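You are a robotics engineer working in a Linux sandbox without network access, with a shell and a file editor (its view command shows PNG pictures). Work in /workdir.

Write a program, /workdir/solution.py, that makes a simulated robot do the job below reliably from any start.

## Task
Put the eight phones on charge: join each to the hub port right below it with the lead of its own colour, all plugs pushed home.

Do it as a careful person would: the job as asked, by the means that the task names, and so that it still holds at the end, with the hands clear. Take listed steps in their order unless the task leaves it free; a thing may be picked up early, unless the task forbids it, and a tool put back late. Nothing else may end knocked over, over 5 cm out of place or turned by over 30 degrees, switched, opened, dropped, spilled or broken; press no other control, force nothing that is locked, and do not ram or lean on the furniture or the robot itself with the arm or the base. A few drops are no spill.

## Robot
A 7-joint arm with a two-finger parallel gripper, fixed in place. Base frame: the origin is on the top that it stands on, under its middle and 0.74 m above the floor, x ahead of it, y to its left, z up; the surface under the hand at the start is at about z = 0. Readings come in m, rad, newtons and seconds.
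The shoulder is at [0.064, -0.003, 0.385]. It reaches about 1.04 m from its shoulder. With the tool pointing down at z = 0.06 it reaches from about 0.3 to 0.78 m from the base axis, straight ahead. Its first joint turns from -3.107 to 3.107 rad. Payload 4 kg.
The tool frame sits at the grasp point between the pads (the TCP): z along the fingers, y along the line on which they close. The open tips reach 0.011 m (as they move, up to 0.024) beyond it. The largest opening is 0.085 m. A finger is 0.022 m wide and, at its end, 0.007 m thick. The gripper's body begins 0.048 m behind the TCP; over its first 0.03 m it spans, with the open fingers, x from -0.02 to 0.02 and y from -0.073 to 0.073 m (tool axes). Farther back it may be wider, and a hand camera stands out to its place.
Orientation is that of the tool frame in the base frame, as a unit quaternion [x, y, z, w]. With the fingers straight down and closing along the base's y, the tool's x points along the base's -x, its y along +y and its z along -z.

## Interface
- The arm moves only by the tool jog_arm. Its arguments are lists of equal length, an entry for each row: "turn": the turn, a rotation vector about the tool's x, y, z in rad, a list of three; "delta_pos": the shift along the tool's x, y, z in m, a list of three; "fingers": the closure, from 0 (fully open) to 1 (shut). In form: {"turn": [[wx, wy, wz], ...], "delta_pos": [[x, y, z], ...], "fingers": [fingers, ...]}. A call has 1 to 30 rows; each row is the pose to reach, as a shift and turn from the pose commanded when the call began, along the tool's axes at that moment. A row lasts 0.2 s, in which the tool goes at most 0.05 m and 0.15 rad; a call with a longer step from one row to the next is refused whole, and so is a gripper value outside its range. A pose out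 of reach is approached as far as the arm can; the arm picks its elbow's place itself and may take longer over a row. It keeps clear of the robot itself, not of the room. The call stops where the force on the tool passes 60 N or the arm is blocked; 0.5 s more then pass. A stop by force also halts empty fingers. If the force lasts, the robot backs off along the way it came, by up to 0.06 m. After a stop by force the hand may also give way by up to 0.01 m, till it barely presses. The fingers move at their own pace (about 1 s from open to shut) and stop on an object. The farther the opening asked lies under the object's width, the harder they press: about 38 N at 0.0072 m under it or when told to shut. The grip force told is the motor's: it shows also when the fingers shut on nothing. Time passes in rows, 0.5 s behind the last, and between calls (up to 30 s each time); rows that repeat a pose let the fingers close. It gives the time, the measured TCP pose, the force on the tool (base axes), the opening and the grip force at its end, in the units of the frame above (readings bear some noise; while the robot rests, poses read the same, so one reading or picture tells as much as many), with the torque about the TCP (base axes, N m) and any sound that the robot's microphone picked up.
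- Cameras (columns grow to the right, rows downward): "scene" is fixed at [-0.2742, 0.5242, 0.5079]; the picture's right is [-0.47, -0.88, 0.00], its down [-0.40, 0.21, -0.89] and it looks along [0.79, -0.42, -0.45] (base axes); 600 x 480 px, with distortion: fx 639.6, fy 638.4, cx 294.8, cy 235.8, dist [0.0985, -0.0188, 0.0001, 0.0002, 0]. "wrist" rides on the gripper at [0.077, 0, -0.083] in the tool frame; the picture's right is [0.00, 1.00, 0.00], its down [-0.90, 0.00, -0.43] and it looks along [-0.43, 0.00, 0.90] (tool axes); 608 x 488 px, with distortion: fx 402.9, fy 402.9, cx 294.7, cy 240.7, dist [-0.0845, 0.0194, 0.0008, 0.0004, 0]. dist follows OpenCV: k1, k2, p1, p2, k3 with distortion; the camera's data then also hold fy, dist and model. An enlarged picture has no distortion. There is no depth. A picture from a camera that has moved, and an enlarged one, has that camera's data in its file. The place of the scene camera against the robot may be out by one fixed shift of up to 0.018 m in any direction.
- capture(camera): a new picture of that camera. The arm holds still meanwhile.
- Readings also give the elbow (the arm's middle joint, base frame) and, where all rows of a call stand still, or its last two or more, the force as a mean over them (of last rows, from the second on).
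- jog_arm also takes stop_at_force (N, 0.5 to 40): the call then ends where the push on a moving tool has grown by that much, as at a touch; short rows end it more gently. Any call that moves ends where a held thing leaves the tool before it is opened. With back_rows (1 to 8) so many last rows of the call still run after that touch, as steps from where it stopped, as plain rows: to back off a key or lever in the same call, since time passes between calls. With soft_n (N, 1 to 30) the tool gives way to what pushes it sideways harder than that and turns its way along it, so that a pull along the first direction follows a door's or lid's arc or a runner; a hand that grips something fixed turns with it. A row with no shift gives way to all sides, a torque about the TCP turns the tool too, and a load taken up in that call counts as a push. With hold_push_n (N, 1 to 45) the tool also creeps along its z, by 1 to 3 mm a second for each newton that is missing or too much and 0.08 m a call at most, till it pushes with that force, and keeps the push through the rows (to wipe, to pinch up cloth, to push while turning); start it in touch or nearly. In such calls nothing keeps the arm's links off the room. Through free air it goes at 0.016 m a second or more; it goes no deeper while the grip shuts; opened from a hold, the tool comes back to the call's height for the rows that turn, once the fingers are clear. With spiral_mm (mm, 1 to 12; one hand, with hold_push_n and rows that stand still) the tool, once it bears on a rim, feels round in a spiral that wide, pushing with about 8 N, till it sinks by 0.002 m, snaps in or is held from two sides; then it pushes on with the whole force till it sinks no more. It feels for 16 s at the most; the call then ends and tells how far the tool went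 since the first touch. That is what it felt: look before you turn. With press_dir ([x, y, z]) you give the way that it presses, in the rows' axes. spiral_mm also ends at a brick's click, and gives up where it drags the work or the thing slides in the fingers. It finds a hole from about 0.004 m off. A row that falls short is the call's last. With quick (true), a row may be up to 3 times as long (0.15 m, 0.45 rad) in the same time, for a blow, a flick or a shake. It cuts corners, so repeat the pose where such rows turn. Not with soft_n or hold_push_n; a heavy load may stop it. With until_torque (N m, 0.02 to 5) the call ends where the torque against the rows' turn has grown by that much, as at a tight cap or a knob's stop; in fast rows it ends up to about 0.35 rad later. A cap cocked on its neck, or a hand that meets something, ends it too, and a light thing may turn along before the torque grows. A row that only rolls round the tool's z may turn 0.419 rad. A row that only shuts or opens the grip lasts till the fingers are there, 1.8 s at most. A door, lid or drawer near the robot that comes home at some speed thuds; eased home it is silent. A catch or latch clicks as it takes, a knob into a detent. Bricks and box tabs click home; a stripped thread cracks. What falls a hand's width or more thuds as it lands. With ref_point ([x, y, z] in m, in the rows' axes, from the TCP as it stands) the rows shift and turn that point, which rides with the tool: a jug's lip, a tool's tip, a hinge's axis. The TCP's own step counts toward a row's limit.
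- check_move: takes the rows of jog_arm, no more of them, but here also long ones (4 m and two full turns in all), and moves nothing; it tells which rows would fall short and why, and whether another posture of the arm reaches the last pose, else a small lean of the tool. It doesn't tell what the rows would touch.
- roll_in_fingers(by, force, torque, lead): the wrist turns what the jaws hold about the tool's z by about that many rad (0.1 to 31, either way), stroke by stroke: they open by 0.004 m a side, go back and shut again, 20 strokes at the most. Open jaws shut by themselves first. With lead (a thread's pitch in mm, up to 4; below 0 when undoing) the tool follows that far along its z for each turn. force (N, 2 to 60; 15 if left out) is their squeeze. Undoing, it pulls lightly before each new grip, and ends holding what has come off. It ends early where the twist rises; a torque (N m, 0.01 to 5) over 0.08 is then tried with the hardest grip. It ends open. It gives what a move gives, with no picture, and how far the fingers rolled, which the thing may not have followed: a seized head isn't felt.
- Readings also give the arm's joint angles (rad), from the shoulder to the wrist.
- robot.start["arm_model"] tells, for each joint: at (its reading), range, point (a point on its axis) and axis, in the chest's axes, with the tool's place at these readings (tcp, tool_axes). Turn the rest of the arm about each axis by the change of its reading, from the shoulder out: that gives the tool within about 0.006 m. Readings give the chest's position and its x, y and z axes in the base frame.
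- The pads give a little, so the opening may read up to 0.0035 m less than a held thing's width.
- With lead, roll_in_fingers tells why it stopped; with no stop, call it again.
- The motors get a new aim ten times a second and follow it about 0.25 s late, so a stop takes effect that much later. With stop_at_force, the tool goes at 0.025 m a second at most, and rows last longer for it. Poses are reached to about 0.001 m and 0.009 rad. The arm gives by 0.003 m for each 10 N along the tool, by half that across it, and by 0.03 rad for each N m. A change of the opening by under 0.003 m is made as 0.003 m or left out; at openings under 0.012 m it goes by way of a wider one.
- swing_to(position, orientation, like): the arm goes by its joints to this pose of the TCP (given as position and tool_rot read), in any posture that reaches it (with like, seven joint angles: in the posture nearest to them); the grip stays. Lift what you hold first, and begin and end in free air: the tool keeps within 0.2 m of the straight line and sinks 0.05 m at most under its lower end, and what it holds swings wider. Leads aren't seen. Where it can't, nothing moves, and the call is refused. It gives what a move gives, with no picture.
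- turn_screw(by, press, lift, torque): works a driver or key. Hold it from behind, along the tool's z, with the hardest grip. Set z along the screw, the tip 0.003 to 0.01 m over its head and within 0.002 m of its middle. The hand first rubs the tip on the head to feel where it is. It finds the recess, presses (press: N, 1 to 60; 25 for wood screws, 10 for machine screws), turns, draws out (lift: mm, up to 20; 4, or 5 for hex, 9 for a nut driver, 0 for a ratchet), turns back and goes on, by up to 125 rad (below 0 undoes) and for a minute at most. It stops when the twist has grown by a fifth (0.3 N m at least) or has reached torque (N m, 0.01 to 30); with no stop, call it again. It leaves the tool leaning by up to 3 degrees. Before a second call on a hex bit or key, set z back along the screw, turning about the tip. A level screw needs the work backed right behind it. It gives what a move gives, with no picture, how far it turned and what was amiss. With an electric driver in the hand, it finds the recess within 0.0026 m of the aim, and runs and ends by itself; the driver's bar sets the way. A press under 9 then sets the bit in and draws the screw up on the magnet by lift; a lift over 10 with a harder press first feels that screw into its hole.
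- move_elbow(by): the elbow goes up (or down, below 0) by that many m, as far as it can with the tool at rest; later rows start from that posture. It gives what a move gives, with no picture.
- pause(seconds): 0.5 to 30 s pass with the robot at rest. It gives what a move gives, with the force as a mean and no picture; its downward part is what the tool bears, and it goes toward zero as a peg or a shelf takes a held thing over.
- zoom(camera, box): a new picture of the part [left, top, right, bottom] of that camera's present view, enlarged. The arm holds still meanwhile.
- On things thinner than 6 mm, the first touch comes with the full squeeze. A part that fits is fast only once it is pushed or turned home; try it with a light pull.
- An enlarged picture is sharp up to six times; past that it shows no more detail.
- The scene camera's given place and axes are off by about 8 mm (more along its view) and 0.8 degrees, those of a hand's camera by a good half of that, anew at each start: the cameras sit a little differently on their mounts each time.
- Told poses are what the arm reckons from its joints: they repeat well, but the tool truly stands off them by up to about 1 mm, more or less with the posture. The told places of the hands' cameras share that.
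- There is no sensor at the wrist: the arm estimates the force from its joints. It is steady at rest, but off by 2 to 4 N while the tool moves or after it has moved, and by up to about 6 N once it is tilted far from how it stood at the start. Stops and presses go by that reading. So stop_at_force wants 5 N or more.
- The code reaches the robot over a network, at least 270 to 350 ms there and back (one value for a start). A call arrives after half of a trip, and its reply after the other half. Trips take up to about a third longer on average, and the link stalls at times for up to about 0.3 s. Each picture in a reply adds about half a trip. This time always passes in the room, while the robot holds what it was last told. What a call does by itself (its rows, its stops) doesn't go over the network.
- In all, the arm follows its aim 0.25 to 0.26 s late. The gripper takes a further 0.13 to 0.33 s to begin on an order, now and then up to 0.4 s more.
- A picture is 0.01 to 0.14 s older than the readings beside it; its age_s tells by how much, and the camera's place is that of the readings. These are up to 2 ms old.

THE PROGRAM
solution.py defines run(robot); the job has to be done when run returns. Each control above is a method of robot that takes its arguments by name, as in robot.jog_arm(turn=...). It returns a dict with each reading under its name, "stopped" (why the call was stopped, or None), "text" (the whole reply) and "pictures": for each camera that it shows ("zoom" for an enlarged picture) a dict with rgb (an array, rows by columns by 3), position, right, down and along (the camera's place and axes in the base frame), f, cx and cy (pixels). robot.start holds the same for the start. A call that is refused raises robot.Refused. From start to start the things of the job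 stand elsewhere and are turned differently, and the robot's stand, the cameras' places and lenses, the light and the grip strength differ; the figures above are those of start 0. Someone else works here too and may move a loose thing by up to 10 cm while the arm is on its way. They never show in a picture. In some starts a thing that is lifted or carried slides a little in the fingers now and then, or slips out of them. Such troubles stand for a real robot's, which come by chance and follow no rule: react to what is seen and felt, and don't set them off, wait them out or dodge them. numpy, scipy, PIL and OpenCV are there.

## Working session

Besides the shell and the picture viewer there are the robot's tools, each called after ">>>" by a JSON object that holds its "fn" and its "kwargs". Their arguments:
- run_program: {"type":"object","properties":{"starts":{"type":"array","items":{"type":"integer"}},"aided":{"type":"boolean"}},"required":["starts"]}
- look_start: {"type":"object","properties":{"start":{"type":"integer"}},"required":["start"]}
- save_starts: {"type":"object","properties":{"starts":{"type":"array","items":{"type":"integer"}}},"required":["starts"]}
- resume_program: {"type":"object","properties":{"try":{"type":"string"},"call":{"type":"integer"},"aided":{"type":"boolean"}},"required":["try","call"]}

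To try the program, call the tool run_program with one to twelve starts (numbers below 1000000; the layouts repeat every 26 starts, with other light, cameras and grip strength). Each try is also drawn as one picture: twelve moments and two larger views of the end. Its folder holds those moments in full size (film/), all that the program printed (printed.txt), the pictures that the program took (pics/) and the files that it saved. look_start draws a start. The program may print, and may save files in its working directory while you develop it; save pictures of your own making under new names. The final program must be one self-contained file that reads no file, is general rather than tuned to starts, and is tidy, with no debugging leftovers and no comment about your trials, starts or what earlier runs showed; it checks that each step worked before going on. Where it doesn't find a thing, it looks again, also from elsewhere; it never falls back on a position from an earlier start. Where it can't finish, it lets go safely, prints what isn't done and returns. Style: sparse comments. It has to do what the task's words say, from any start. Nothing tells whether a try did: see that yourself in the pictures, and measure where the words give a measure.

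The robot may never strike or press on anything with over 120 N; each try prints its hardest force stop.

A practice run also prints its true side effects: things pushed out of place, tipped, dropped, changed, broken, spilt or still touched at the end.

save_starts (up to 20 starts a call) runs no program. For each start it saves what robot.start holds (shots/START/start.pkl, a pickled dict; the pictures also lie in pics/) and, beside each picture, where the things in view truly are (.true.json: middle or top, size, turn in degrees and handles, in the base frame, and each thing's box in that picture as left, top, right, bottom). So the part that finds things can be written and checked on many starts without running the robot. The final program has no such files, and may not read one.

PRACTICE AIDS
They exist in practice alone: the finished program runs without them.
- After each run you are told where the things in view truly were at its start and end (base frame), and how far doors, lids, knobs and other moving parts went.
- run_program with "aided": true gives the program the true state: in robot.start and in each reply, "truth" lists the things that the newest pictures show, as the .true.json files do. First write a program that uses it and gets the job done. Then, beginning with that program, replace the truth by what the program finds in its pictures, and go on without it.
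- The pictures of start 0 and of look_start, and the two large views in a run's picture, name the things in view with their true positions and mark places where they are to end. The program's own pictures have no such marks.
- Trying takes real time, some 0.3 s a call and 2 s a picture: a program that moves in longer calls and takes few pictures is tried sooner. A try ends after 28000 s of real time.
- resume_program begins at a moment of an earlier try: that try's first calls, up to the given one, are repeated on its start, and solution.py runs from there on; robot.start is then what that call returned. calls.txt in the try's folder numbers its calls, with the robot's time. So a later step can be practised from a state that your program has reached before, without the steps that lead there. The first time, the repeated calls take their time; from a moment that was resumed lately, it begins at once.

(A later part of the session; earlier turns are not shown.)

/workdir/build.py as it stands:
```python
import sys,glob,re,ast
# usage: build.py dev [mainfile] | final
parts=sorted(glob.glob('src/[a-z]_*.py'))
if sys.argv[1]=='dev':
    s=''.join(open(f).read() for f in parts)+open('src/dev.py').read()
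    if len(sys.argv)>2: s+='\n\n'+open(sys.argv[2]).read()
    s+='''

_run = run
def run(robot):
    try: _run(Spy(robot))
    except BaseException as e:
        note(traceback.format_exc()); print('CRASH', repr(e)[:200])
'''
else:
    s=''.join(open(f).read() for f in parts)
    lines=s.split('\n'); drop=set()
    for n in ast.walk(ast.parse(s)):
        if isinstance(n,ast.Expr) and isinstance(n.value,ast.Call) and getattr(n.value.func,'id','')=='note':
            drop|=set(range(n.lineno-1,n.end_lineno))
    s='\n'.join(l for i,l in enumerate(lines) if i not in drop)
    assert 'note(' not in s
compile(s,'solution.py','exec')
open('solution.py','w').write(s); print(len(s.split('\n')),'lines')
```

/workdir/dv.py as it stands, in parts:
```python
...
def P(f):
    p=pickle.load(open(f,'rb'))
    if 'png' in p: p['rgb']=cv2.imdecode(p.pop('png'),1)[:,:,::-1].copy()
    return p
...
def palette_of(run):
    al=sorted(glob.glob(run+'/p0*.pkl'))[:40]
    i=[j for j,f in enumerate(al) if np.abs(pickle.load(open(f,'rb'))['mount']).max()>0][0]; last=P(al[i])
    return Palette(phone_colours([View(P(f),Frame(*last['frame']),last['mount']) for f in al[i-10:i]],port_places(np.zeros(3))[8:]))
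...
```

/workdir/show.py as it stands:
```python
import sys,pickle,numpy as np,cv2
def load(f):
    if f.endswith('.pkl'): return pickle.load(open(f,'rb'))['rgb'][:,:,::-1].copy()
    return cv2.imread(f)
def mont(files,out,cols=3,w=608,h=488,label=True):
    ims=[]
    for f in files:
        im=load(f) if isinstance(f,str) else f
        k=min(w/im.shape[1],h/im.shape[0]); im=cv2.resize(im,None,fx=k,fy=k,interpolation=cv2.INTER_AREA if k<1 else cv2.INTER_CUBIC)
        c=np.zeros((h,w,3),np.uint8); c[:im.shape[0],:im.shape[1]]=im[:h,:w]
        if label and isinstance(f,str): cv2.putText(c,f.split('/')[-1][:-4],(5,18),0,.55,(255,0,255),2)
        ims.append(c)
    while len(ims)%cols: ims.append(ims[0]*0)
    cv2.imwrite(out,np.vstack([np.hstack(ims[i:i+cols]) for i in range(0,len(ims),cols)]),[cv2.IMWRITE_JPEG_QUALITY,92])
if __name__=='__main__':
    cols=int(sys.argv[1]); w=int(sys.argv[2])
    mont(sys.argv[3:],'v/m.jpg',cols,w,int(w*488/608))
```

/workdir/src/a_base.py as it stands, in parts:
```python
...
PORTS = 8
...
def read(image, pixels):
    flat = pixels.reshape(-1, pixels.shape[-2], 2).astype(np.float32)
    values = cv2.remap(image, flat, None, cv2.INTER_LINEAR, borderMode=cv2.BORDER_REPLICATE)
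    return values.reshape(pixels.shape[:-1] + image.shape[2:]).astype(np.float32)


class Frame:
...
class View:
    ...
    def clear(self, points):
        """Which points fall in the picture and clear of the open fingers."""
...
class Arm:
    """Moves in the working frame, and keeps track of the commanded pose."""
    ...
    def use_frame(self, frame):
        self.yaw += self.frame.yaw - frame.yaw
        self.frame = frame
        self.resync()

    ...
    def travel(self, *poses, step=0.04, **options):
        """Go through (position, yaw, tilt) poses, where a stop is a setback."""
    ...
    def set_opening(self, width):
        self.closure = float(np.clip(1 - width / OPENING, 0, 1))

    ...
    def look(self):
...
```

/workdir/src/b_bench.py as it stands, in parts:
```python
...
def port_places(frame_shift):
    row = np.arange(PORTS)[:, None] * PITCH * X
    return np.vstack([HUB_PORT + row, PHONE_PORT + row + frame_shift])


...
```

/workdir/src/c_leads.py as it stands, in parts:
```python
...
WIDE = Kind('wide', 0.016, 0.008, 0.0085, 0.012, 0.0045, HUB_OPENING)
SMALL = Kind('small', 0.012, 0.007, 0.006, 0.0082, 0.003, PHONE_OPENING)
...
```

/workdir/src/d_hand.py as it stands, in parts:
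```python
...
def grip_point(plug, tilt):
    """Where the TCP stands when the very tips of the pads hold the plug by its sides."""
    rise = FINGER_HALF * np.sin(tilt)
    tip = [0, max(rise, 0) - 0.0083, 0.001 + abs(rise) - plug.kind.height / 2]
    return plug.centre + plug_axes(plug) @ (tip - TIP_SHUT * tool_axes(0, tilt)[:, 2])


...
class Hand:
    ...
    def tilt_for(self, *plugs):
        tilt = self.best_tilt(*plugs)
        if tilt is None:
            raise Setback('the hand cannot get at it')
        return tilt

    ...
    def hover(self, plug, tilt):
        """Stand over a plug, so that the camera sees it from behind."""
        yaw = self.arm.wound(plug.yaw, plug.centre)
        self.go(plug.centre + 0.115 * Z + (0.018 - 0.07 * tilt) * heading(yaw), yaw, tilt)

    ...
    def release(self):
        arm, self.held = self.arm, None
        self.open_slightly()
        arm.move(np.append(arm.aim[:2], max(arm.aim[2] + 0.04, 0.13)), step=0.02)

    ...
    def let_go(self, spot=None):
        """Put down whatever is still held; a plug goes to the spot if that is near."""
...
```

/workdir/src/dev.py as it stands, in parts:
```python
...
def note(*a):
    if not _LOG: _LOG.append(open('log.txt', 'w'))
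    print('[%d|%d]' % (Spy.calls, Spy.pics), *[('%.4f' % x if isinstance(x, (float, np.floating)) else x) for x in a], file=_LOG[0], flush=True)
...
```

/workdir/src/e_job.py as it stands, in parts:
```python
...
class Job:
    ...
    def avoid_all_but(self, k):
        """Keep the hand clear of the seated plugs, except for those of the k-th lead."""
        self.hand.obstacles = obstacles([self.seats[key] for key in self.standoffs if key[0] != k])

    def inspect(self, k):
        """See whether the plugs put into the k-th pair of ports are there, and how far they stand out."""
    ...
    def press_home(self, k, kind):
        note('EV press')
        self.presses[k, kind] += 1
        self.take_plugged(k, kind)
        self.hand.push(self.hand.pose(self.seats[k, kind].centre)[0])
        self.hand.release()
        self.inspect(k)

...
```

```bash
cd /workdir && cat > x13.py <<'E'
_work = Job.work
def work(self):
    _work(self)
    note('=== FORCED')
    for kind in (WIDE, SMALL):
        for k in range(PORTS):
            note('=== port', k, 0)
            try:
                self.press_home(k, kind)
            except Setback as s:
                note('SETBACK', k, s); self.let_go(k)
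            for j in (k - 1, k + 1): self.inspect(j)
    self.presses.clear()
    note('=== AFTER')
    _work(self)
Job.work = work
E
python3 build.py dev x13.py
```

```text
1731 lines
```

>>> {"fn": "run_program", "kwargs": {"starts": [353,340,349,348], "aided": true}}

```text
start 353: the program ran to its end; ended at 8421 s after 4459 calls; force stops 0; side effects: none; picture: runs/047_start353/film.png
truly, at the start (base frame, m): red charging lead middle [0.296, 0.166, 0.003]; wide red plug middle [0.292, 0.238, 0.005], turned -9.0 degrees; small red plug middle [0.32, 0.231, 0.004], turned -7.0 degrees; yellow charging lead middle [0.495, 0.239, 0.002]; wide yellow plug middle [0.499, 0.312, 0.004], turned -17.0 degrees; small yellow plug middle [0.531, 0.301, 0.004], turned -17.0 degrees; blue charging lead middle [0.212, 0.232, 0.002]; wide blue plug middle [0.205, 0.303, 0.004], turned -7.0 degrees; small blue plug middle [0.238, 0.298, 0.004], turned -7.0 degrees; white charging lead middle [0.295, 0.233, 0.002]; wide white plug middle [0.285, 0.304, 0.004], turned -7.0 degrees; small white plug middle [0.32, 0.302, 0.004], turned -8.0 degrees; green charging lead middle [0.645, 0.226, 0.002]; wide green plug middle [0.635, 0.298, 0.004], turned -5.0 degrees; small green plug middle [0.669, 0.293, 0.004], turned -5.0 degrees; purple charging lead middle [0.733, 0.122, 0.002]
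truly, at the end (base frame, m): red charging lead middle [0.272, 0.327, 0.043]; wide red plug middle [0.247, 0.342, 0.032], turned 0.0 degrees; small red plug middle [0.248, 0.395, 0.079], turned 0.0 degrees; yellow charging lead middle [0.338, 0.316, 0.042]; wide yellow plug middle [0.313, 0.342, 0.032], turned 0.0 degrees; small yellow plug middle [0.313, 0.395, 0.078], turned 0.0 degrees; blue charging lead middle [0.402, 0.32, 0.048]; wide blue plug middle [0.379, 0.342, 0.032], turned 0.0 degrees; small blue plug middle [0.379, 0.395, 0.079], turned 0.0 degrees; white charging lead middle [0.468, 0.32, 0.042]; wide white plug middle [0.445, 0.342, 0.032], turned 0.0 degrees; small white plug middle [0.445, 0.395, 0.079], turned 0.0 degrees; green charging lead middle [0.502, 0.325, 0.05]; wide green plug middle [0.511, 0.342, 0.031], turned 0.0 degrees; small green plug middle [0.511, 0.395, 0.079], turned 0.0 degrees; purple charging lead middle [0.478, -0.026, 0.009]
Setback at port 6: stopped in row 5: the held thing left the tool; the commanded pose is now the measured one
Setback at port 5: the plug is not square in the fingers
Setback at port 5: the plug is not square in the fingers
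Setback at port 5: the plug does not show clearly
Setback at port 5: the plug does not show clearly
Setback at port 5: the hand did not get there
Setback at port 6: the plug has shifted in the fingers
Setback at port 6: the plug does not show clearly
Setback at port 6: the plug does not show clearly
Setback at port 6: the plug does not show clearly
Setback at port 6: the plug does not show clearly
Setback at port 6: the plug does not show clearly
Setback at port 6: the plug does not show clearly
Setback at port 7: stopped in row 3: the held thing left the tool; the commanded pose is now the measured one
Setback at port 7: a finger has landed on something
Setback at port 7: the hand did not get there
Not on charge: the phones at ports [6].

start 340: the program ran to its end; ended at 15292 s after 9514 calls; force stops 1, the hardest at 70 N; side effects: none; picture: runs/047_start340/film.png
truly, at the start (base frame, m): red charging lead middle [0.31, 0.221, 0.002]; wide red plug middle [0.286, 0.289, 0.004], turned 6.0 degrees; small red plug middle [0.32, 0.291, 0.004], turned 6.0 degrees; yellow charging lead middle [0.515, 0.171, 0.002]; wide yellow plug middle [0.499, 0.242, 0.004], turned -1.0 degrees; small yellow plug middle [0.533, 0.24, 0.004], turned -1.0 degrees; blue charging lead middle [0.249, 0.223, 0.002]; wide blue plug middle [0.211, 0.284, 0.004], turned 18.0 degrees; small blue plug middle [0.244, 0.294, 0.004], turned 18.0 degrees; white charging lead middle [0.373, 0.207, 0.002]; wide white plug middle [0.353, 0.276, 0.004], turned 3.0 degrees; small white plug middle [0.387, 0.277, 0.004], turned 2.0 degrees; green charging lead middle [0.631, 0.154, 0.002]; wide green plug middle [0.625, 0.226, 0.004], turned -9.0 degrees; small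 green plug middle [0.658, 0.219, 0.004], turned -9.0 degrees; purple charging lead middle [0.691, 0.232, 0.002]
truly, at the end (base frame, m): red charging lead middle [0.273, 0.323, 0.044]; wide red plug middle [0.247, 0.342, 0.032], turned 0.0 degrees; small red plug middle [0.247, 0.395, 0.078], turned 0.0 degrees; yellow charging lead middle [0.336, 0.33, 0.042]; wide yellow plug middle [0.313, 0.342, 0.032], turned 0.0 degrees; small yellow plug middle [0.313, 0.395, 0.079], turned 0.0 degrees; blue charging lead middle [0.402, 0.324, 0.038]; wide blue plug middle [0.379, 0.342, 0.032], turned 0.0 degrees; small blue plug middle [0.379, 0.395, 0.078], turned 1.0 degrees; white charging lead middle [0.453, 0.312, 0.066]; wide white plug middle [0.445, 0.342, 0.032], turned 0.0 degrees; small white plug middle [0.445, 0.395, 0.079], turned 180.0 degrees; green charging lead middle [0.559, -0.021, 0.025]; wide green plug middle [0.546, -0.025, 0.009], turned -168.0 degrees; small green plug middle [0.551, 0.03, 0.005], turned 1.0 degrees; purple charging lead middle [0.528, -0.037, 0.025]
t port 7: the plug does not show clearly
Setback at port 7: the plug does not show clearly
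Setback at port 7: the hand did not get there
Setback at port 7: the hand did not get there
Setback at port 7: the plug does not show clearly
Setback at port 7: the plug does not show clearly
Setback at port 7: the plug does not show clearly
Setback at port 7: the plug is not square in the fingers
Setback at port 7: the lead is no longer there
Setback at port 7: the plug did not go in
Setback at port 7: the plug did not go in
Setback at port 7: the plug does not show clearly
Setback at port 7: the plug does not show clearly
Setback at port 7: the plug does not show clearly
Setback at port 7: the plug does not show clearly
Setback at port 7: the plug does not show clearly
Setback at port 7: the plug does not show clearly
Setback at port 7: the plug does not show clearly
Setback at port 7: the plug does not show clearly
Setback at port 7: the plug does not show clearly
Setback at port 7: the plug does not show clearly
Setback at port 7: the plug does not show clearly
Setback at port 7: the plug does not show clearly
Setback at port 7: the plug does not show clearly
Setback at port 7: the plug does not show clearly
Setback at port 7: the plug does not show clearly
Setback at port 7: the plug does not show clearly
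Setback at port 7: the plug does not show clearly
Setback at port 7: the plug does not show clearly
Setback at port 7: the plug does not show clearly
Setback at port 7: the plug does not show clearly
Setback at port 7: the plug does not show clearly
Setback at port 7: the plug does not show clearly
Setback at port 7: the plug does not show clearly
Setback at port 7: the plug does not show clearly
Setback at port 8: the plug does not show clearly
Setback at port 8: the plug does not show clearly
Setback at port 8: the plug is not square in the fingers
Setback at port 8: the hand cannot get at it
Setback at port 8: the plug does not show clearly
Setback at port 8: the plug does not show clearly
Setback at port 8: the lead is no longer there
Setback at port 8: the hand cannot get at it
Setback at port 8: the plug does not show clearly
Setback at port 8: the plug does not show clearly
Setback at port 8: the hand cannot get at it
Setback at port 8: the hand cannot get at it
Setback at port 8: the lead is no longer there
Setback at port 8: the plug does not show clearly
Setback at port 8: a finger has landed on something
Not on charge: the phones at ports [5, 6, 7].

start 349: the program ran to its end; ended at 2291 s after 1468 calls; force stops 0; side effects: none; picture: runs/047_start349/film.png
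truly, at the start (base frame, m): red charging lead middle [0.341, 0.151, 0.002]; wide red plug middle [0.339, 0.223, 0.004], turned -11.0 degrees; small red plug middle [0.372, 0.215, 0.004], turned -11.0 degrees; yellow charging lead middle [0.574, 0.169, 0.002]; wide yellow plug middle [0.546, 0.236, 0.004], turned 9.0 degrees; small yellow plug middle [0.58, 0.24, 0.004], turned 9.0 degrees; blue charging lead middle [0.278, 0.168, 0.002]; wide blue plug middle [0.26, 0.238, 0.004], turned 2.0 degrees; small blue plug middle [0.294, 0.238, 0.004], turned 2.0 degrees; white charging lead middle [0.412, 0.213, 0.002]; wide white plug middle [0.39, 0.282, 0.004], turned 4.0 degrees; small white plug middle [0.424, 0.284, 0.004], turned 4.0 degrees; green charging lead middle [0.682, 0.144, 0.002]; wide green plug middle [0.686, 0.216, 0.004], turned -16.0 degrees; small green plug middle [0.718, 0.206, 0.004], turned -16.0 degrees; purple charging lead middle [0.746, 0.226, 0.002]
truly, at the end (base frame, m): red charging lead middle [0.32, 0.32, 0.046]; wide red plug middle [0.297, 0.342, 0.032], turned 0.0 degrees; small red plug middle [0.297, 0.395, 0.079], turned 0.0 degrees; yellow charging lead middle [0.384, 0.311, 0.051]; wide yellow plug middle [0.363, 0.342, 0.032], turned 0.0 degrees; small yellow plug middle [0.363, 0.395, 0.079], turned 0.0 degrees; blue charging lead middle [0.454, 0.327, 0.046]; wide blue plug middle [0.429, 0.342, 0.032], turned 0.0 degrees; small blue plug middle [0.429, 0.395, 0.079], turned 0.0 degrees; white charging lead middle [0.517, 0.321, 0.042]; wide white plug middle [0.495, 0.341, 0.032], turned 0.0 degrees; small white plug middle [0.494, 0.395, 0.079], turned 0.0 degrees; green charging lead middle [0.583, 0.321,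 0.04]; wide green plug middle [0.561, 0.342, 0.032], turned 0.0 degrees; small green plug middle [0.561, 0.395, 0.078], turned 0.0 degrees; purple charging lead middle [0.649, 0.328, 0.042]
Setback at port 7: the plug is not square in the fingers
Setback at port 7: a finger has landed on something
All phones are on charge.

start 348: the program ran to its end; ended at 7203 s after 4505 calls; force stops 0; side effects: none; picture: runs/047_start348/film.png
truly, at the start (base frame, m): red charging lead middle [0.287, -0.142, 0.002]; wide red plug middle [0.323, -0.079, 0.004], turned -43.0 degrees; small red plug middle [0.347, -0.103, 0.004], turned -43.0 degrees; yellow charging lead middle [0.5, -0.226, 0.002]; wide yellow plug middle [0.536, -0.163, 0.004], turned -43.0 degrees; small yellow plug middle [0.56, -0.187, 0.004], turned -43.0 degrees; blue charging lead middle [0.314, -0.051, 0.002]; wide blue plug middle [0.368, -0.007, 0.004], turned -59.0 degrees; small blue plug middle [0.385, -0.037, 0.004], turned -60.0 degrees; white charging lead middle [0.363, -0.134, 0.002]; wide white plug middle [0.414, -0.082, 0.004], turned -58.0 degrees; small white plug middle [0.431, -0.111, 0.004], turned -58.0 degrees; green charging lead middle [0.491, -0.367, 0.002]; wide green plug middle [0.523, -0.302, 0.004], turned -40.0 degrees; small green plug middle [0.548, -0.325, 0.004], turned -40.0 degrees; purple charging lead middle [0.599, -0.408, 0.002]
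truly, at the end (base frame, m): red charging lead middle [0.392, 0.006, 0.05]; wide red plug middle [0.381, 0.032, 0.032], turned -45.0 degrees; small red plug middle [0.419, 0.069, 0.078], turned -45.0 degrees; yellow charging lead middle [0.441, -0.04, 0.052]; wide yellow plug middle [0.428, -0.015, 0.032], turned -45.0 degrees; small yellow plug middle [0.465, 0.023, 0.079], turned -45.0 degrees; blue charging lead middle [0.46, -0.075, 0.043]; wide blue plug middle [0.475, -0.062, 0.032], turned 135.0 degrees; small blue plug middle [0.512, -0.024, 0.079], turned -45.0 degrees; white charging lead middle [0.532, -0.13, 0.051]; wide white plug middle [0.521, -0.108, 0.032], turned -45.0 degrees; small white plug middle [0.559, -0.07, 0.079], turned -45.0 degrees; green charging lead middle [0.57, -0.184, 0.04]; wide green plug middle [0.568, -0.155, 0.032], turned -45.0 degrees; small green plug middle [0.605, -0.117, 0.079], turned -45.0 degrees; purple charging lead middle [0.616, -0.229, 0.038]
Setback at port 2: stopped in row 4: the force on the tool changed by as much as was asked; the commanded pose now lies on the row's line, as far along as the tool got
Setback at port 2: the hand cannot get at it
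Setback at port 2: the hand cannot get at it
Setback at port 3: the plug is not square in the fingers
Setback at port 3: the plug does not show clearly
Setback at port 3: the plug is no longer there
Setback at port 3: the plug is no longer there
Setback at port 3: the plug is not square in the fingers
Setback at port 3: the plug is not square in the fingers
Setback at port 3: the plug is not square in the fingers
Setback at port 3: the plug is not square in the fingers
Setback at port 3: the plug is not square in the fingers
Setback at port 3: the plug is not square in the fingers
Setback at port 3: the plug is not square in the fingers
Setback at port 3: the plug is not square in the fingers
Setback at port 3: the plug is not square in the fingers
Setback at port 3: the plug is not square in the fingers
Setback at port 3: the plug is not square in the fingers
Setback at port 3: the plug is not square in the fingers
Setback at port 3: the plug is not square in the fingers
Setback at port 3: the plug is not square in the fingers
Setback at port 3: the plug is not square in the fingers
Setback at port 3: the plug is not square in the fingers
Setback at port 3: the plug does not show clearly
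Setback at port 3: the plug is not square in the fingers
Setback at port 3: the plug is not square in the fingers
Setback at port 3: the plug is not square in the fingers
Setback at port 3: the plug is not square in the fingers
Setback at port 3: stopped in row 7: the held thing left the tool; the commanded pose is now the measured one
Setback at port 3: the plug is not square in the fingers
Setback at port 3: the plug is not square in the fingers
Setback at port 3: the plug is not square in the fingers
Setback at port 3: the plug is not square in the fingers
Setback at port 3: the plug is no longer there
Setback at port 4: the plug is no longer there
Setback at port 4: the plug is no longer there
Setback at port 4: the plug is no longer there
Setback at port 4: the plug is no longer there
Setback at port 4: the lead is no longer there
All phones are on charge.
```

```bash
cd /workdir; for s in 353 340 349 348; do echo "== $s"; awk '/=== FORCED/{exit} /EV press|pop|SETBACK/{print "pre:",$0}' runs/047_start$s/log.txt | cut -c1-100; awk '/=== FORCED/{f=1} /=== AFTER/{exit} f&&/=== port/{printf "\n %s k%s ",$1,$4} f&&/ grip /{printf "%s w%s ",$3,$4} f&&/heard/{printf "%s%s ",$1,$NF} f&&/SETBACK/{printf "<%s> ",substr($0,length($0)-20,20)} f&&/inspect/&&/-1000|\[[1-9]|, [1-9]|0\.[6-9]\]|\[0\.[6-9]/&&!/inspect (-1|8)/{printf "%s:%s%s ",$3,$4,$5}' runs/047_start$s/log.txt | grep -v "w0.01[0-9]* $" | cut -c1-160; echo; done
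```

```text
== 353
pre: [508|155] SETBACK 5 stopped in row 5: the held thing left the tool; the commanded pose is now t

 [740|235] k0 wide w0.0159 0:[0.1,0.1] 1:[0.0,-0.1] 
 [772|239] k1 wide w0.0159 1:[0.4,0.0] 0:[0.3,0.3] 2:[0.1,-0.1] 
 [806|245] k2 wide w0.0159 2:[0.2,-0.1] 1:[0.4,0.1] 3:[0.0,0.0] 
 [841|251] k3 wide w0.0159 3:[0.2,0.0] 2:[0.0,0.3] 4:[0.2,-0.1] 
 [875|257] k4 wide w0.0159 <hifted in the finger> [889|257]pop'] 3:[0.2,0.2] 5:[0.1,0.0] 
 [899|261] k5 wide w0.0159 5:[0.3,-0.1] 4:[-1000.0,3.1] 6:[-0.1,0.1] 
 [933|267] k6 wide w0.0159 < now the measured on> 5:[0.2,0.0] 7:[-0.7,0.2] 
 [950|271] k7 wide w0.0165 7:[-0.9,1.8] 6:[0.4,2.6] 
 [982|275] k0 small w0.0120 0:[0.2,0.1] 1:[0.2,0.1] 
 [1014|279] k1 small w0.0120 1:[0.4,0.3] 0:[0.1,-0.0] 2:[0.0,0.3] 
 [1048|285] k2 small w0.0120 2:[0.1,0.1] 1:[0.3,0.3] 3:[0.2,0.3] 
 [1083|291] k3 small w0.0120 3:[0.2,-0.1] 2:[0.1,-0.0] 4:[-1000.0,3.1] 
 [1116|296] k4 small w0.0120 4:[-1000.0,0.2] 3:[0.0,-0.0] 5:[0.2,-0.1] 
 [1149|301] k5 small w0.0120 5:[0.1,0.2] 4:[-1000.0,0.4] 6:[0.3,2.6] 
 [1182|306] k6 small w0.0120 6:[0.4,0.4] 5:[0.2,0.3] 7:[-0.8,1.9] 
 [1216|312] k7 small w0.0120 7:[-0.7,0.3] 6:[0.4,0.3] 

== 340
pre: [544|163] SETBACK 5 stopped in row 10: the held thing left the tool; the commanded pose is now 

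 [773|242] k0 wide w0.0160 0:[-0.1,-0.0] 1:[-0.0,0.1] 
 [804|246] k1 wide w0.0160 1:[0.0,0.3] 0:[0.0,1.1] 2:[-0.5,-0.1] 
 [839|252] k2 wide w0.0164 2:[-0.7,2.1] 1:[0.1,0.6] 3:[0.0,0.0] 
 [874|258] k3 wide w0.0160 <hifted in the finger> [888|258]pop'] 2:[-0.6,1.8] 4:[-0.4,0.0] 
 [898|262] k4 wide w0.0168 < now the measured on> 3:[-1000.0,4.5] 5:[0.2,-0.1] 
 [912|266] k5 wide w0.0160 5:[-0.1,2.7] 4:[0.4,0.5] 6:[0.1,0.0] 
 [946|272] k6 wide w0.0160 < now the measured on> 5:[0.1,2.9] 7:[-0.6,0.1] 
 [960|276] k7 wide w0.0164 7:[-0.4,0.3] 6:[0.4,1.8] 
 [992|280] k0 small w0.0120 0:[0.2,0.4] 1:[0.1,0.5] 
 [1024|284] k1 small w0.0120 1:[0.2,0.4] 0:[0.1,0.5] 2:[-0.6,1.8] 
 [1059|290] k2 small w0.0120 2:[-0.6,0.2] 1:[0.0,0.3] 3:[-1000.0,4.7] 
 [1093|295] k3 small w0.0120 3:[-1000.0,0.1] 2:[-0.6,-0.0] 4:[0.3,0.8] 
 [1128|300] k4 small w0.0120 4:[0.4,-0.0] 3:[-1000.0,0.2] 5:[0.1,2.6] 
 [1163|305] k5 small w0.0120 5:[0.1,-0.0] 4:[0.3,-0.1] 6:[0.5,1.9] 
 [1198|311] k6 small w0.0120 6:[0.5,0.2] 5:[0.1,-0.0] 7:[-0.3,-0.5] 
 [1233|317] k7 small w0.0120 7:[-0.2,0.4] 6:[0.5,0.3] 

== 349

 [807|260] k0 wide w0.0161 0:[0.1,-0.1] 1:[0.0,0.0] 
 [839|264] k1 wide w0.0161 1:[0.2,0.0] 0:[0.1,0.5] 2:[-0.7,-0.1] 
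 [873|270] k2 wide w0.0161 2:[-0.7,-0.3] 1:[-0.0,0.3] 3:[0.1,-0.1] 
 [908|276] k3 wide w0.0161 < now the measured on> 2:[-0.5,-0.1] 4:[-0.9,-0.1] 
 [923|280] k4 wide w0.0156 < now the measured on> 3:[0.1,1.6] 5:[0.2,-0.2] 
 [939|284] k5 wide w0.0163 < now the measured on> 4:[0.2,1.7] 6:[0.0,0.2] 
 [956|288] k6 wide w0.0163 <hifted in the finger> [969|288]pop'] 5:[0.4,2.2] 7:[-1.0,-0.2] 
 [979|292] k7 wide w0.0161 7:[-0.7,0.2] 6:[-1000.0,3.3] 
 [1010|296] k0 small w0.0120 0:[-0.1,0.2] 1:[-0.0,0.3] 
 [1042|300] k1 small w0.0120 1:[0.1,-0.1] 0:[0.1,0.0] 2:[-0.6,-0.2] 
 [1076|306] k2 small w0.0120 2:[-0.5,-0.1] 1:[-0.0,0.1] 3:[0.2,1.6] 
 [1111|312] k3 small w0.0120 3:[0.2,0.0] 2:[-0.5,-0.1] 4:[-0.0,1.8] 
 [1145|318] k4 small w0.0120 4:[0.0,0.3] 3:[0.2,-0.1] 5:[0.5,2.1] 
 [1179|324] k5 small w0.0120 5:[0.4,0.3] 4:[0.1,0.3] 6:[-1000.0,2.9] 
 [1213|329] k6 small w0.0120 6:[-1000.0,0.4] 5:[0.5,0.1] 7:[-0.7,-0.4] 
 [1246|334] k7 small w0.0120 7:[-0.8,0.2] 6:[-1000.0,0.4] 

== 348
pre: [208|65] SETBACK 1 stopped in row 4: the force on the tool changed by as much as was asked; the
pre: [213|66] EV press
pre: [246|70] SETBACK 1 the hand cannot get at it 
pre: [255|74] SETBACK 1 the hand cannot get at it 
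pre: [264|75]   ! jog_arm None ['heard: pop']
pre: [533|150] EV press

 [884|260] k0 wide w0.0159 0:[-0.0,1.3] 1:[0.2,0.0] 
 [915|264] k1 wide w0.0159 1:[0.1,0.0] 0:[0.1,1.6] 2:[-0.1,-0.0] 
 [951|270] k2 wide w0.0165 <hifted in the finger> [966|270]pop'] 1:[-0.0,0.2] 3:[0.1,0.2] 
 [976|274] k3 wide w0.0157 <hifted in the finger> [991|274]pop'] 2:[-1000.0,2.8] 4:[0.1,-0.0] 
 [1001|278] k4 wide w0.0157 < now the measured on> 3:[-1000.0,3.1] 5:[-0.0,-0.2] 
 [1018|282] k5 wide w0.0157 5:[0.3,2.9] 4:[0.0,2.3] 6:[0.0,0.1] 
 [1054|288] k6 wide w0.0165 < now the measured on> 5:[0.2,2.8] 7:[-0.8,0.1] 
 [1069|292] k7 wide w0.0159 7:[-0.4,0.1] 6:[0.2,1.9] 
 [1100|296] k0 small w0.0119 0:[0.1,0.3] 1:[0.1,0.1] 
 [1133|300] k1 small w0.0119 1:[0.2,-0.0] 0:[0.2,0.2] 2:[-1000.0,2.7] 
 [1167|305] k2 small w0.0119 2:[-1000.0,0.1] 1:[-0.0,0.0] 3:[-1000.0,3.1] 
 [1201|309] k3 small w0.0119 3:[-1000.0,0.7] 2:[-1000.0,-0.0] 4:[0.2,2.2] 
 [1235|313] k4 small w0.0119 4:[-0.6,0.2] 3:[-1000.0,0.6] 5:[0.2,2.7] 
 [1270|318] k5 small w0.0119 5:[0.2,0.4] 4:[0.2,0.1] 6:[0.3,1.9] 
 [1306|324] k6 small w0.0119 6:[0.3,0.3] 5:[0.3,0.6] 7:[-0.4,0.3] 
 [1342|330] k7 small w0.0119 7:[-0.4,0.4] 6:[0.3,0.1] 
```

```bash
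cd /workdir; rm -rf runs/047_start*/pics; sed -n '770,775p' runs/047_start340/calls.txt | cut -c1-150; ls shots | tr '\n' ' '; cat > t52.py <<'E'
from dv import *
out={}
for s in (340,348,349,353):
    run='runs/047_start%d'%s; p=P(run+'/p100.pkl')
    st=[l for l in open(run+'/log.txt') if 'calib' in l][-1]
    state=np.array(st.split('calib [')[1].split(']')[0].split(),float); side=np.array(st.split('] [')[2].split(']')[0].split(),float)
    ports=port_places(state[10:13])[8:]; ports[:,0]+=side[8:]/1000
    out[s]=dict(frame=p['frame'],mount=p['mount'],ports=ports,colours=palette_of(run).colours/[0.96,1.0,1.08])
pickle.dump(out,open('res047.pkl','wb')); print(out[340])
E
python3 t52.py
```

```text
770 1223.0 s zoom
771 1224.5 s jog_arm
772 1224.8 s zoom
773 1225.3 s zoom
774 1228.0 s jog_arm
775 1230.1 s jog_arm
0 1 10 102 104 105 106 11 111 112 119 12 120 121 124 128 13 14 15 16 17 18 19 2 20 21 22 23 24 25 26 27 28 3 33 34 4 41 42 43 46 5 50 52 53 54 59 6 60 67 68 69 7 72 76 78 79 8 80 85 86 9 93 94 95 98 {'frame': (array([ 0.2478,  0.3519, -0.0005]), -0.001257113229196545), 'mount': array([-0.0029, -0.0018,  0.0013,  0.0009, -0.0098, -0.0049]), 'ports': array([[0.    , 0.0539, 0.079 ],
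       [0.0659, 0.0539, 0.079 ],
       [0.1318, 0.0539, 0.079 ],
       [0.198 , 0.0539, 0.079 ],
       [0.264 , 0.0539, 0.079 ],
       [0.3301, 0.0539, 0.079 ],
       [0.3961, 0.0539, 0.079 ],
       [0.462 , 0.0539, 0.079 ]]), 'colours': array([[67. , 20. , 19.5],
       [80.5, 62.5, 16. ],
       [22.5, 34. , 61.5],
       [89. , 83. , 82. ],
       [24. , 47. , 29. ],
       [42. , 27. , 53.5],
       [84. , 39. , 15. ],
       [17.5, 15.5, 17. ]])}
```

>>> {"fn": "save_starts", "kwargs": {"starts": [340,348,349,353]}}

```text
shots/340: start.pkl, pics/000_scene.true.json, pics/000_wrist.true.json
shots/348: start.pkl, pics/000_scene.true.json, pics/000_wrist.true.json
shots/349: start.pkl, pics/000_scene.true.json, pics/000_wrist.true.json
shots/353: start.pkl, pics/000_scene.true.json, pics/000_wrist.true.json
```

```bash
cd /workdir && cat > xres.py <<'E'
def resumed(robot, s):
    d = pickle.load(open('/workdir/res047.pkl', 'rb'))[s]
    if 'arm_model' not in robot.start:
        robot.start['arm_model'] = pickle.load(open('/workdir/shots/%d/start.pkl' % s, 'rb'))['arm_model']
    arm = Arm(robot)
    arm.use_frame(Frame(*d['frame'])); arm.mount_error = d['mount']; arm.calibrated = True; arm.yaw = 0.0
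    globals()['survey'] = lambda arm: (d['ports'], d['colours'])
    job = Job(arm); arm.look()
    job.standoffs = {(k, kind): 0.0 for k in range(PORTS) for kind in (WIDE, SMALL)}
    return job
def snap(arm, tag):
    for cam in ('wrist', 'scene'):
        cv2.imwrite('%s_%s.jpg' % (cam, tag), arm.robot.capture(camera=cam)['pictures'][cam]['rgb'][:, :, ::-1])
E
cat > x14.py <<'E'
exec(open('/workdir/xres.py').read())
def run(robot):
    job = resumed(robot, 340); hand, arm = job.hand, job.arm
    for k in (2, 3, 4, 5):
        note('=== port', k, 0)
        goal = job.seats[k, WIDE]; job.avoid_all_but(k)
        tilt = hand.tilt_for(goal); arm.set_opening(0.05); hand.hover(goal, tilt); snap(arm, '%da' % k)
        point = grip_point(goal, tilt) - 0.003 * Y - 0.004 * Z
        arm.set_opening(0.023)
        arm.travel((point + 0.06 * Z, 0, tilt), (point + 0.03 * Z, 0, tilt), step=0.02); snap(arm, '%db' % k)
        arm.travel((point + 0.012 * Z, 0, tilt), step=0.02); snap(arm, '%dc' % k); note(arm.force)
        arm.travel((point, 0, tilt), step=0.005); snap(arm, '%dd' % k); note(arm.force)
        hand.release(); job.inspect(k)
E
python3 build.py dev x14.py
```

```text
1728 lines
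```

>>> {"fn": "resume_program", "kwargs": {"try": "047_start340", "call": 773, "aided": true}}

```text
start 340: the program ran to its end; ended at 1294 s after 69 calls; force stops 0; side effects: none; picture: runs/049_start340/film.png
truly, at the start (base frame, m): red charging lead middle [0.31, 0.221, 0.002]; wide red plug middle [0.286, 0.289, 0.004], turned 6.0 degrees; small red plug middle [0.32, 0.291, 0.004], turned 6.0 degrees; yellow charging lead middle [0.515, 0.171, 0.002]; wide yellow plug middle [0.499, 0.242, 0.004], turned -1.0 degrees; small yellow plug middle [0.533, 0.24, 0.004], turned -1.0 degrees; blue charging lead middle [0.249, 0.223, 0.002]; wide blue plug middle [0.211, 0.284, 0.004], turned 18.0 degrees; small blue plug middle [0.244, 0.294, 0.004], turned 18.0 degrees; white charging lead middle [0.373, 0.207, 0.002]; wide white plug middle [0.353, 0.276, 0.004], turned 3.0 degrees; small white plug middle [0.387, 0.277, 0.004], turned 2.0 degrees; green charging lead middle [0.631, 0.154, 0.002]; wide green plug middle [0.625, 0.226, 0.004], turned -9.0 degrees; small green plug middle [0.658, 0.219, 0.004], turned -9.0 degrees; purple charging lead middle [0.691, 0.232, 0.002]
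truly, at the end (base frame, m): red charging lead middle [0.271, 0.323, 0.048]; wide red plug middle [0.247, 0.342, 0.032], turned 0.0 degrees; small red plug middle [0.247, 0.395, 0.079], turned 0.0 degrees; yellow charging lead middle [0.338, 0.329, 0.047]; small yellow plug middle [0.314, 0.395, 0.079], turned 0.0 degrees; blue charging lead middle [0.403, 0.322, 0.039]; wide blue plug middle [0.379, 0.342, 0.032], turned 0.0 degrees; small blue plug middle [0.379, 0.395, 0.078], turned 0.0 degrees; white charging lead middle [0.467, 0.32, 0.039]; wide white plug middle [0.445, 0.342, 0.032], turned 0.0 degrees; small white plug middle [0.446, 0.394, 0.078], turned 1.0 degrees; green charging lead middle [0.531, 0.315, 0.044]; wide green plug middle [0.511, 0.342, 0.031], turned -1.0 degrees; small green plug middle [0.511, 0.395, 0.078], turned 0.0 degrees; purple charging lead middle [0.6, 0.323, 0.038]; wide purple plug middle [0.577, 0.342, 0.032], turned 0.0 degrees
```

```bash
cd /workdir; grep "inspect\|===" runs/049_start340/log.txt | tr '\n' ' '; python3 - <<'E'
import cv2,numpy as np
r='runs/049_start340/'
rows=[]
for k in (3,5):
    rows.append(np.hstack([cv2.resize(cv2.imread(r+'wrist_%d%s.jpg'%(k,t)),(400,321)) for t in 'abcd']))
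s=cv2.imread(r+'scene_3d.jpg'); print(s.shape)
rows.append(np.hstack([cv2.resize(cv2.imread(r+'scene_3%s.jpg'%t)[150:310,200:400],(400,321)) for t in 'abcd']))
cv2.imwrite('v/m.jpg',np.vstack(rows))
E
```

```text
[1|1] === port 2 0 [18|3] inspect 2 [-0.1, 1.0] [18|3] === port 3 0 [35|5] inspect 3 [0.1, 1.9] [35|5] === port 4 0 [52|7] inspect 4 [0.5, 0.6] [52|7] === port 5 0 [69|9] inspect 5 [0.2, 1.9] (480, 600, 3)
```

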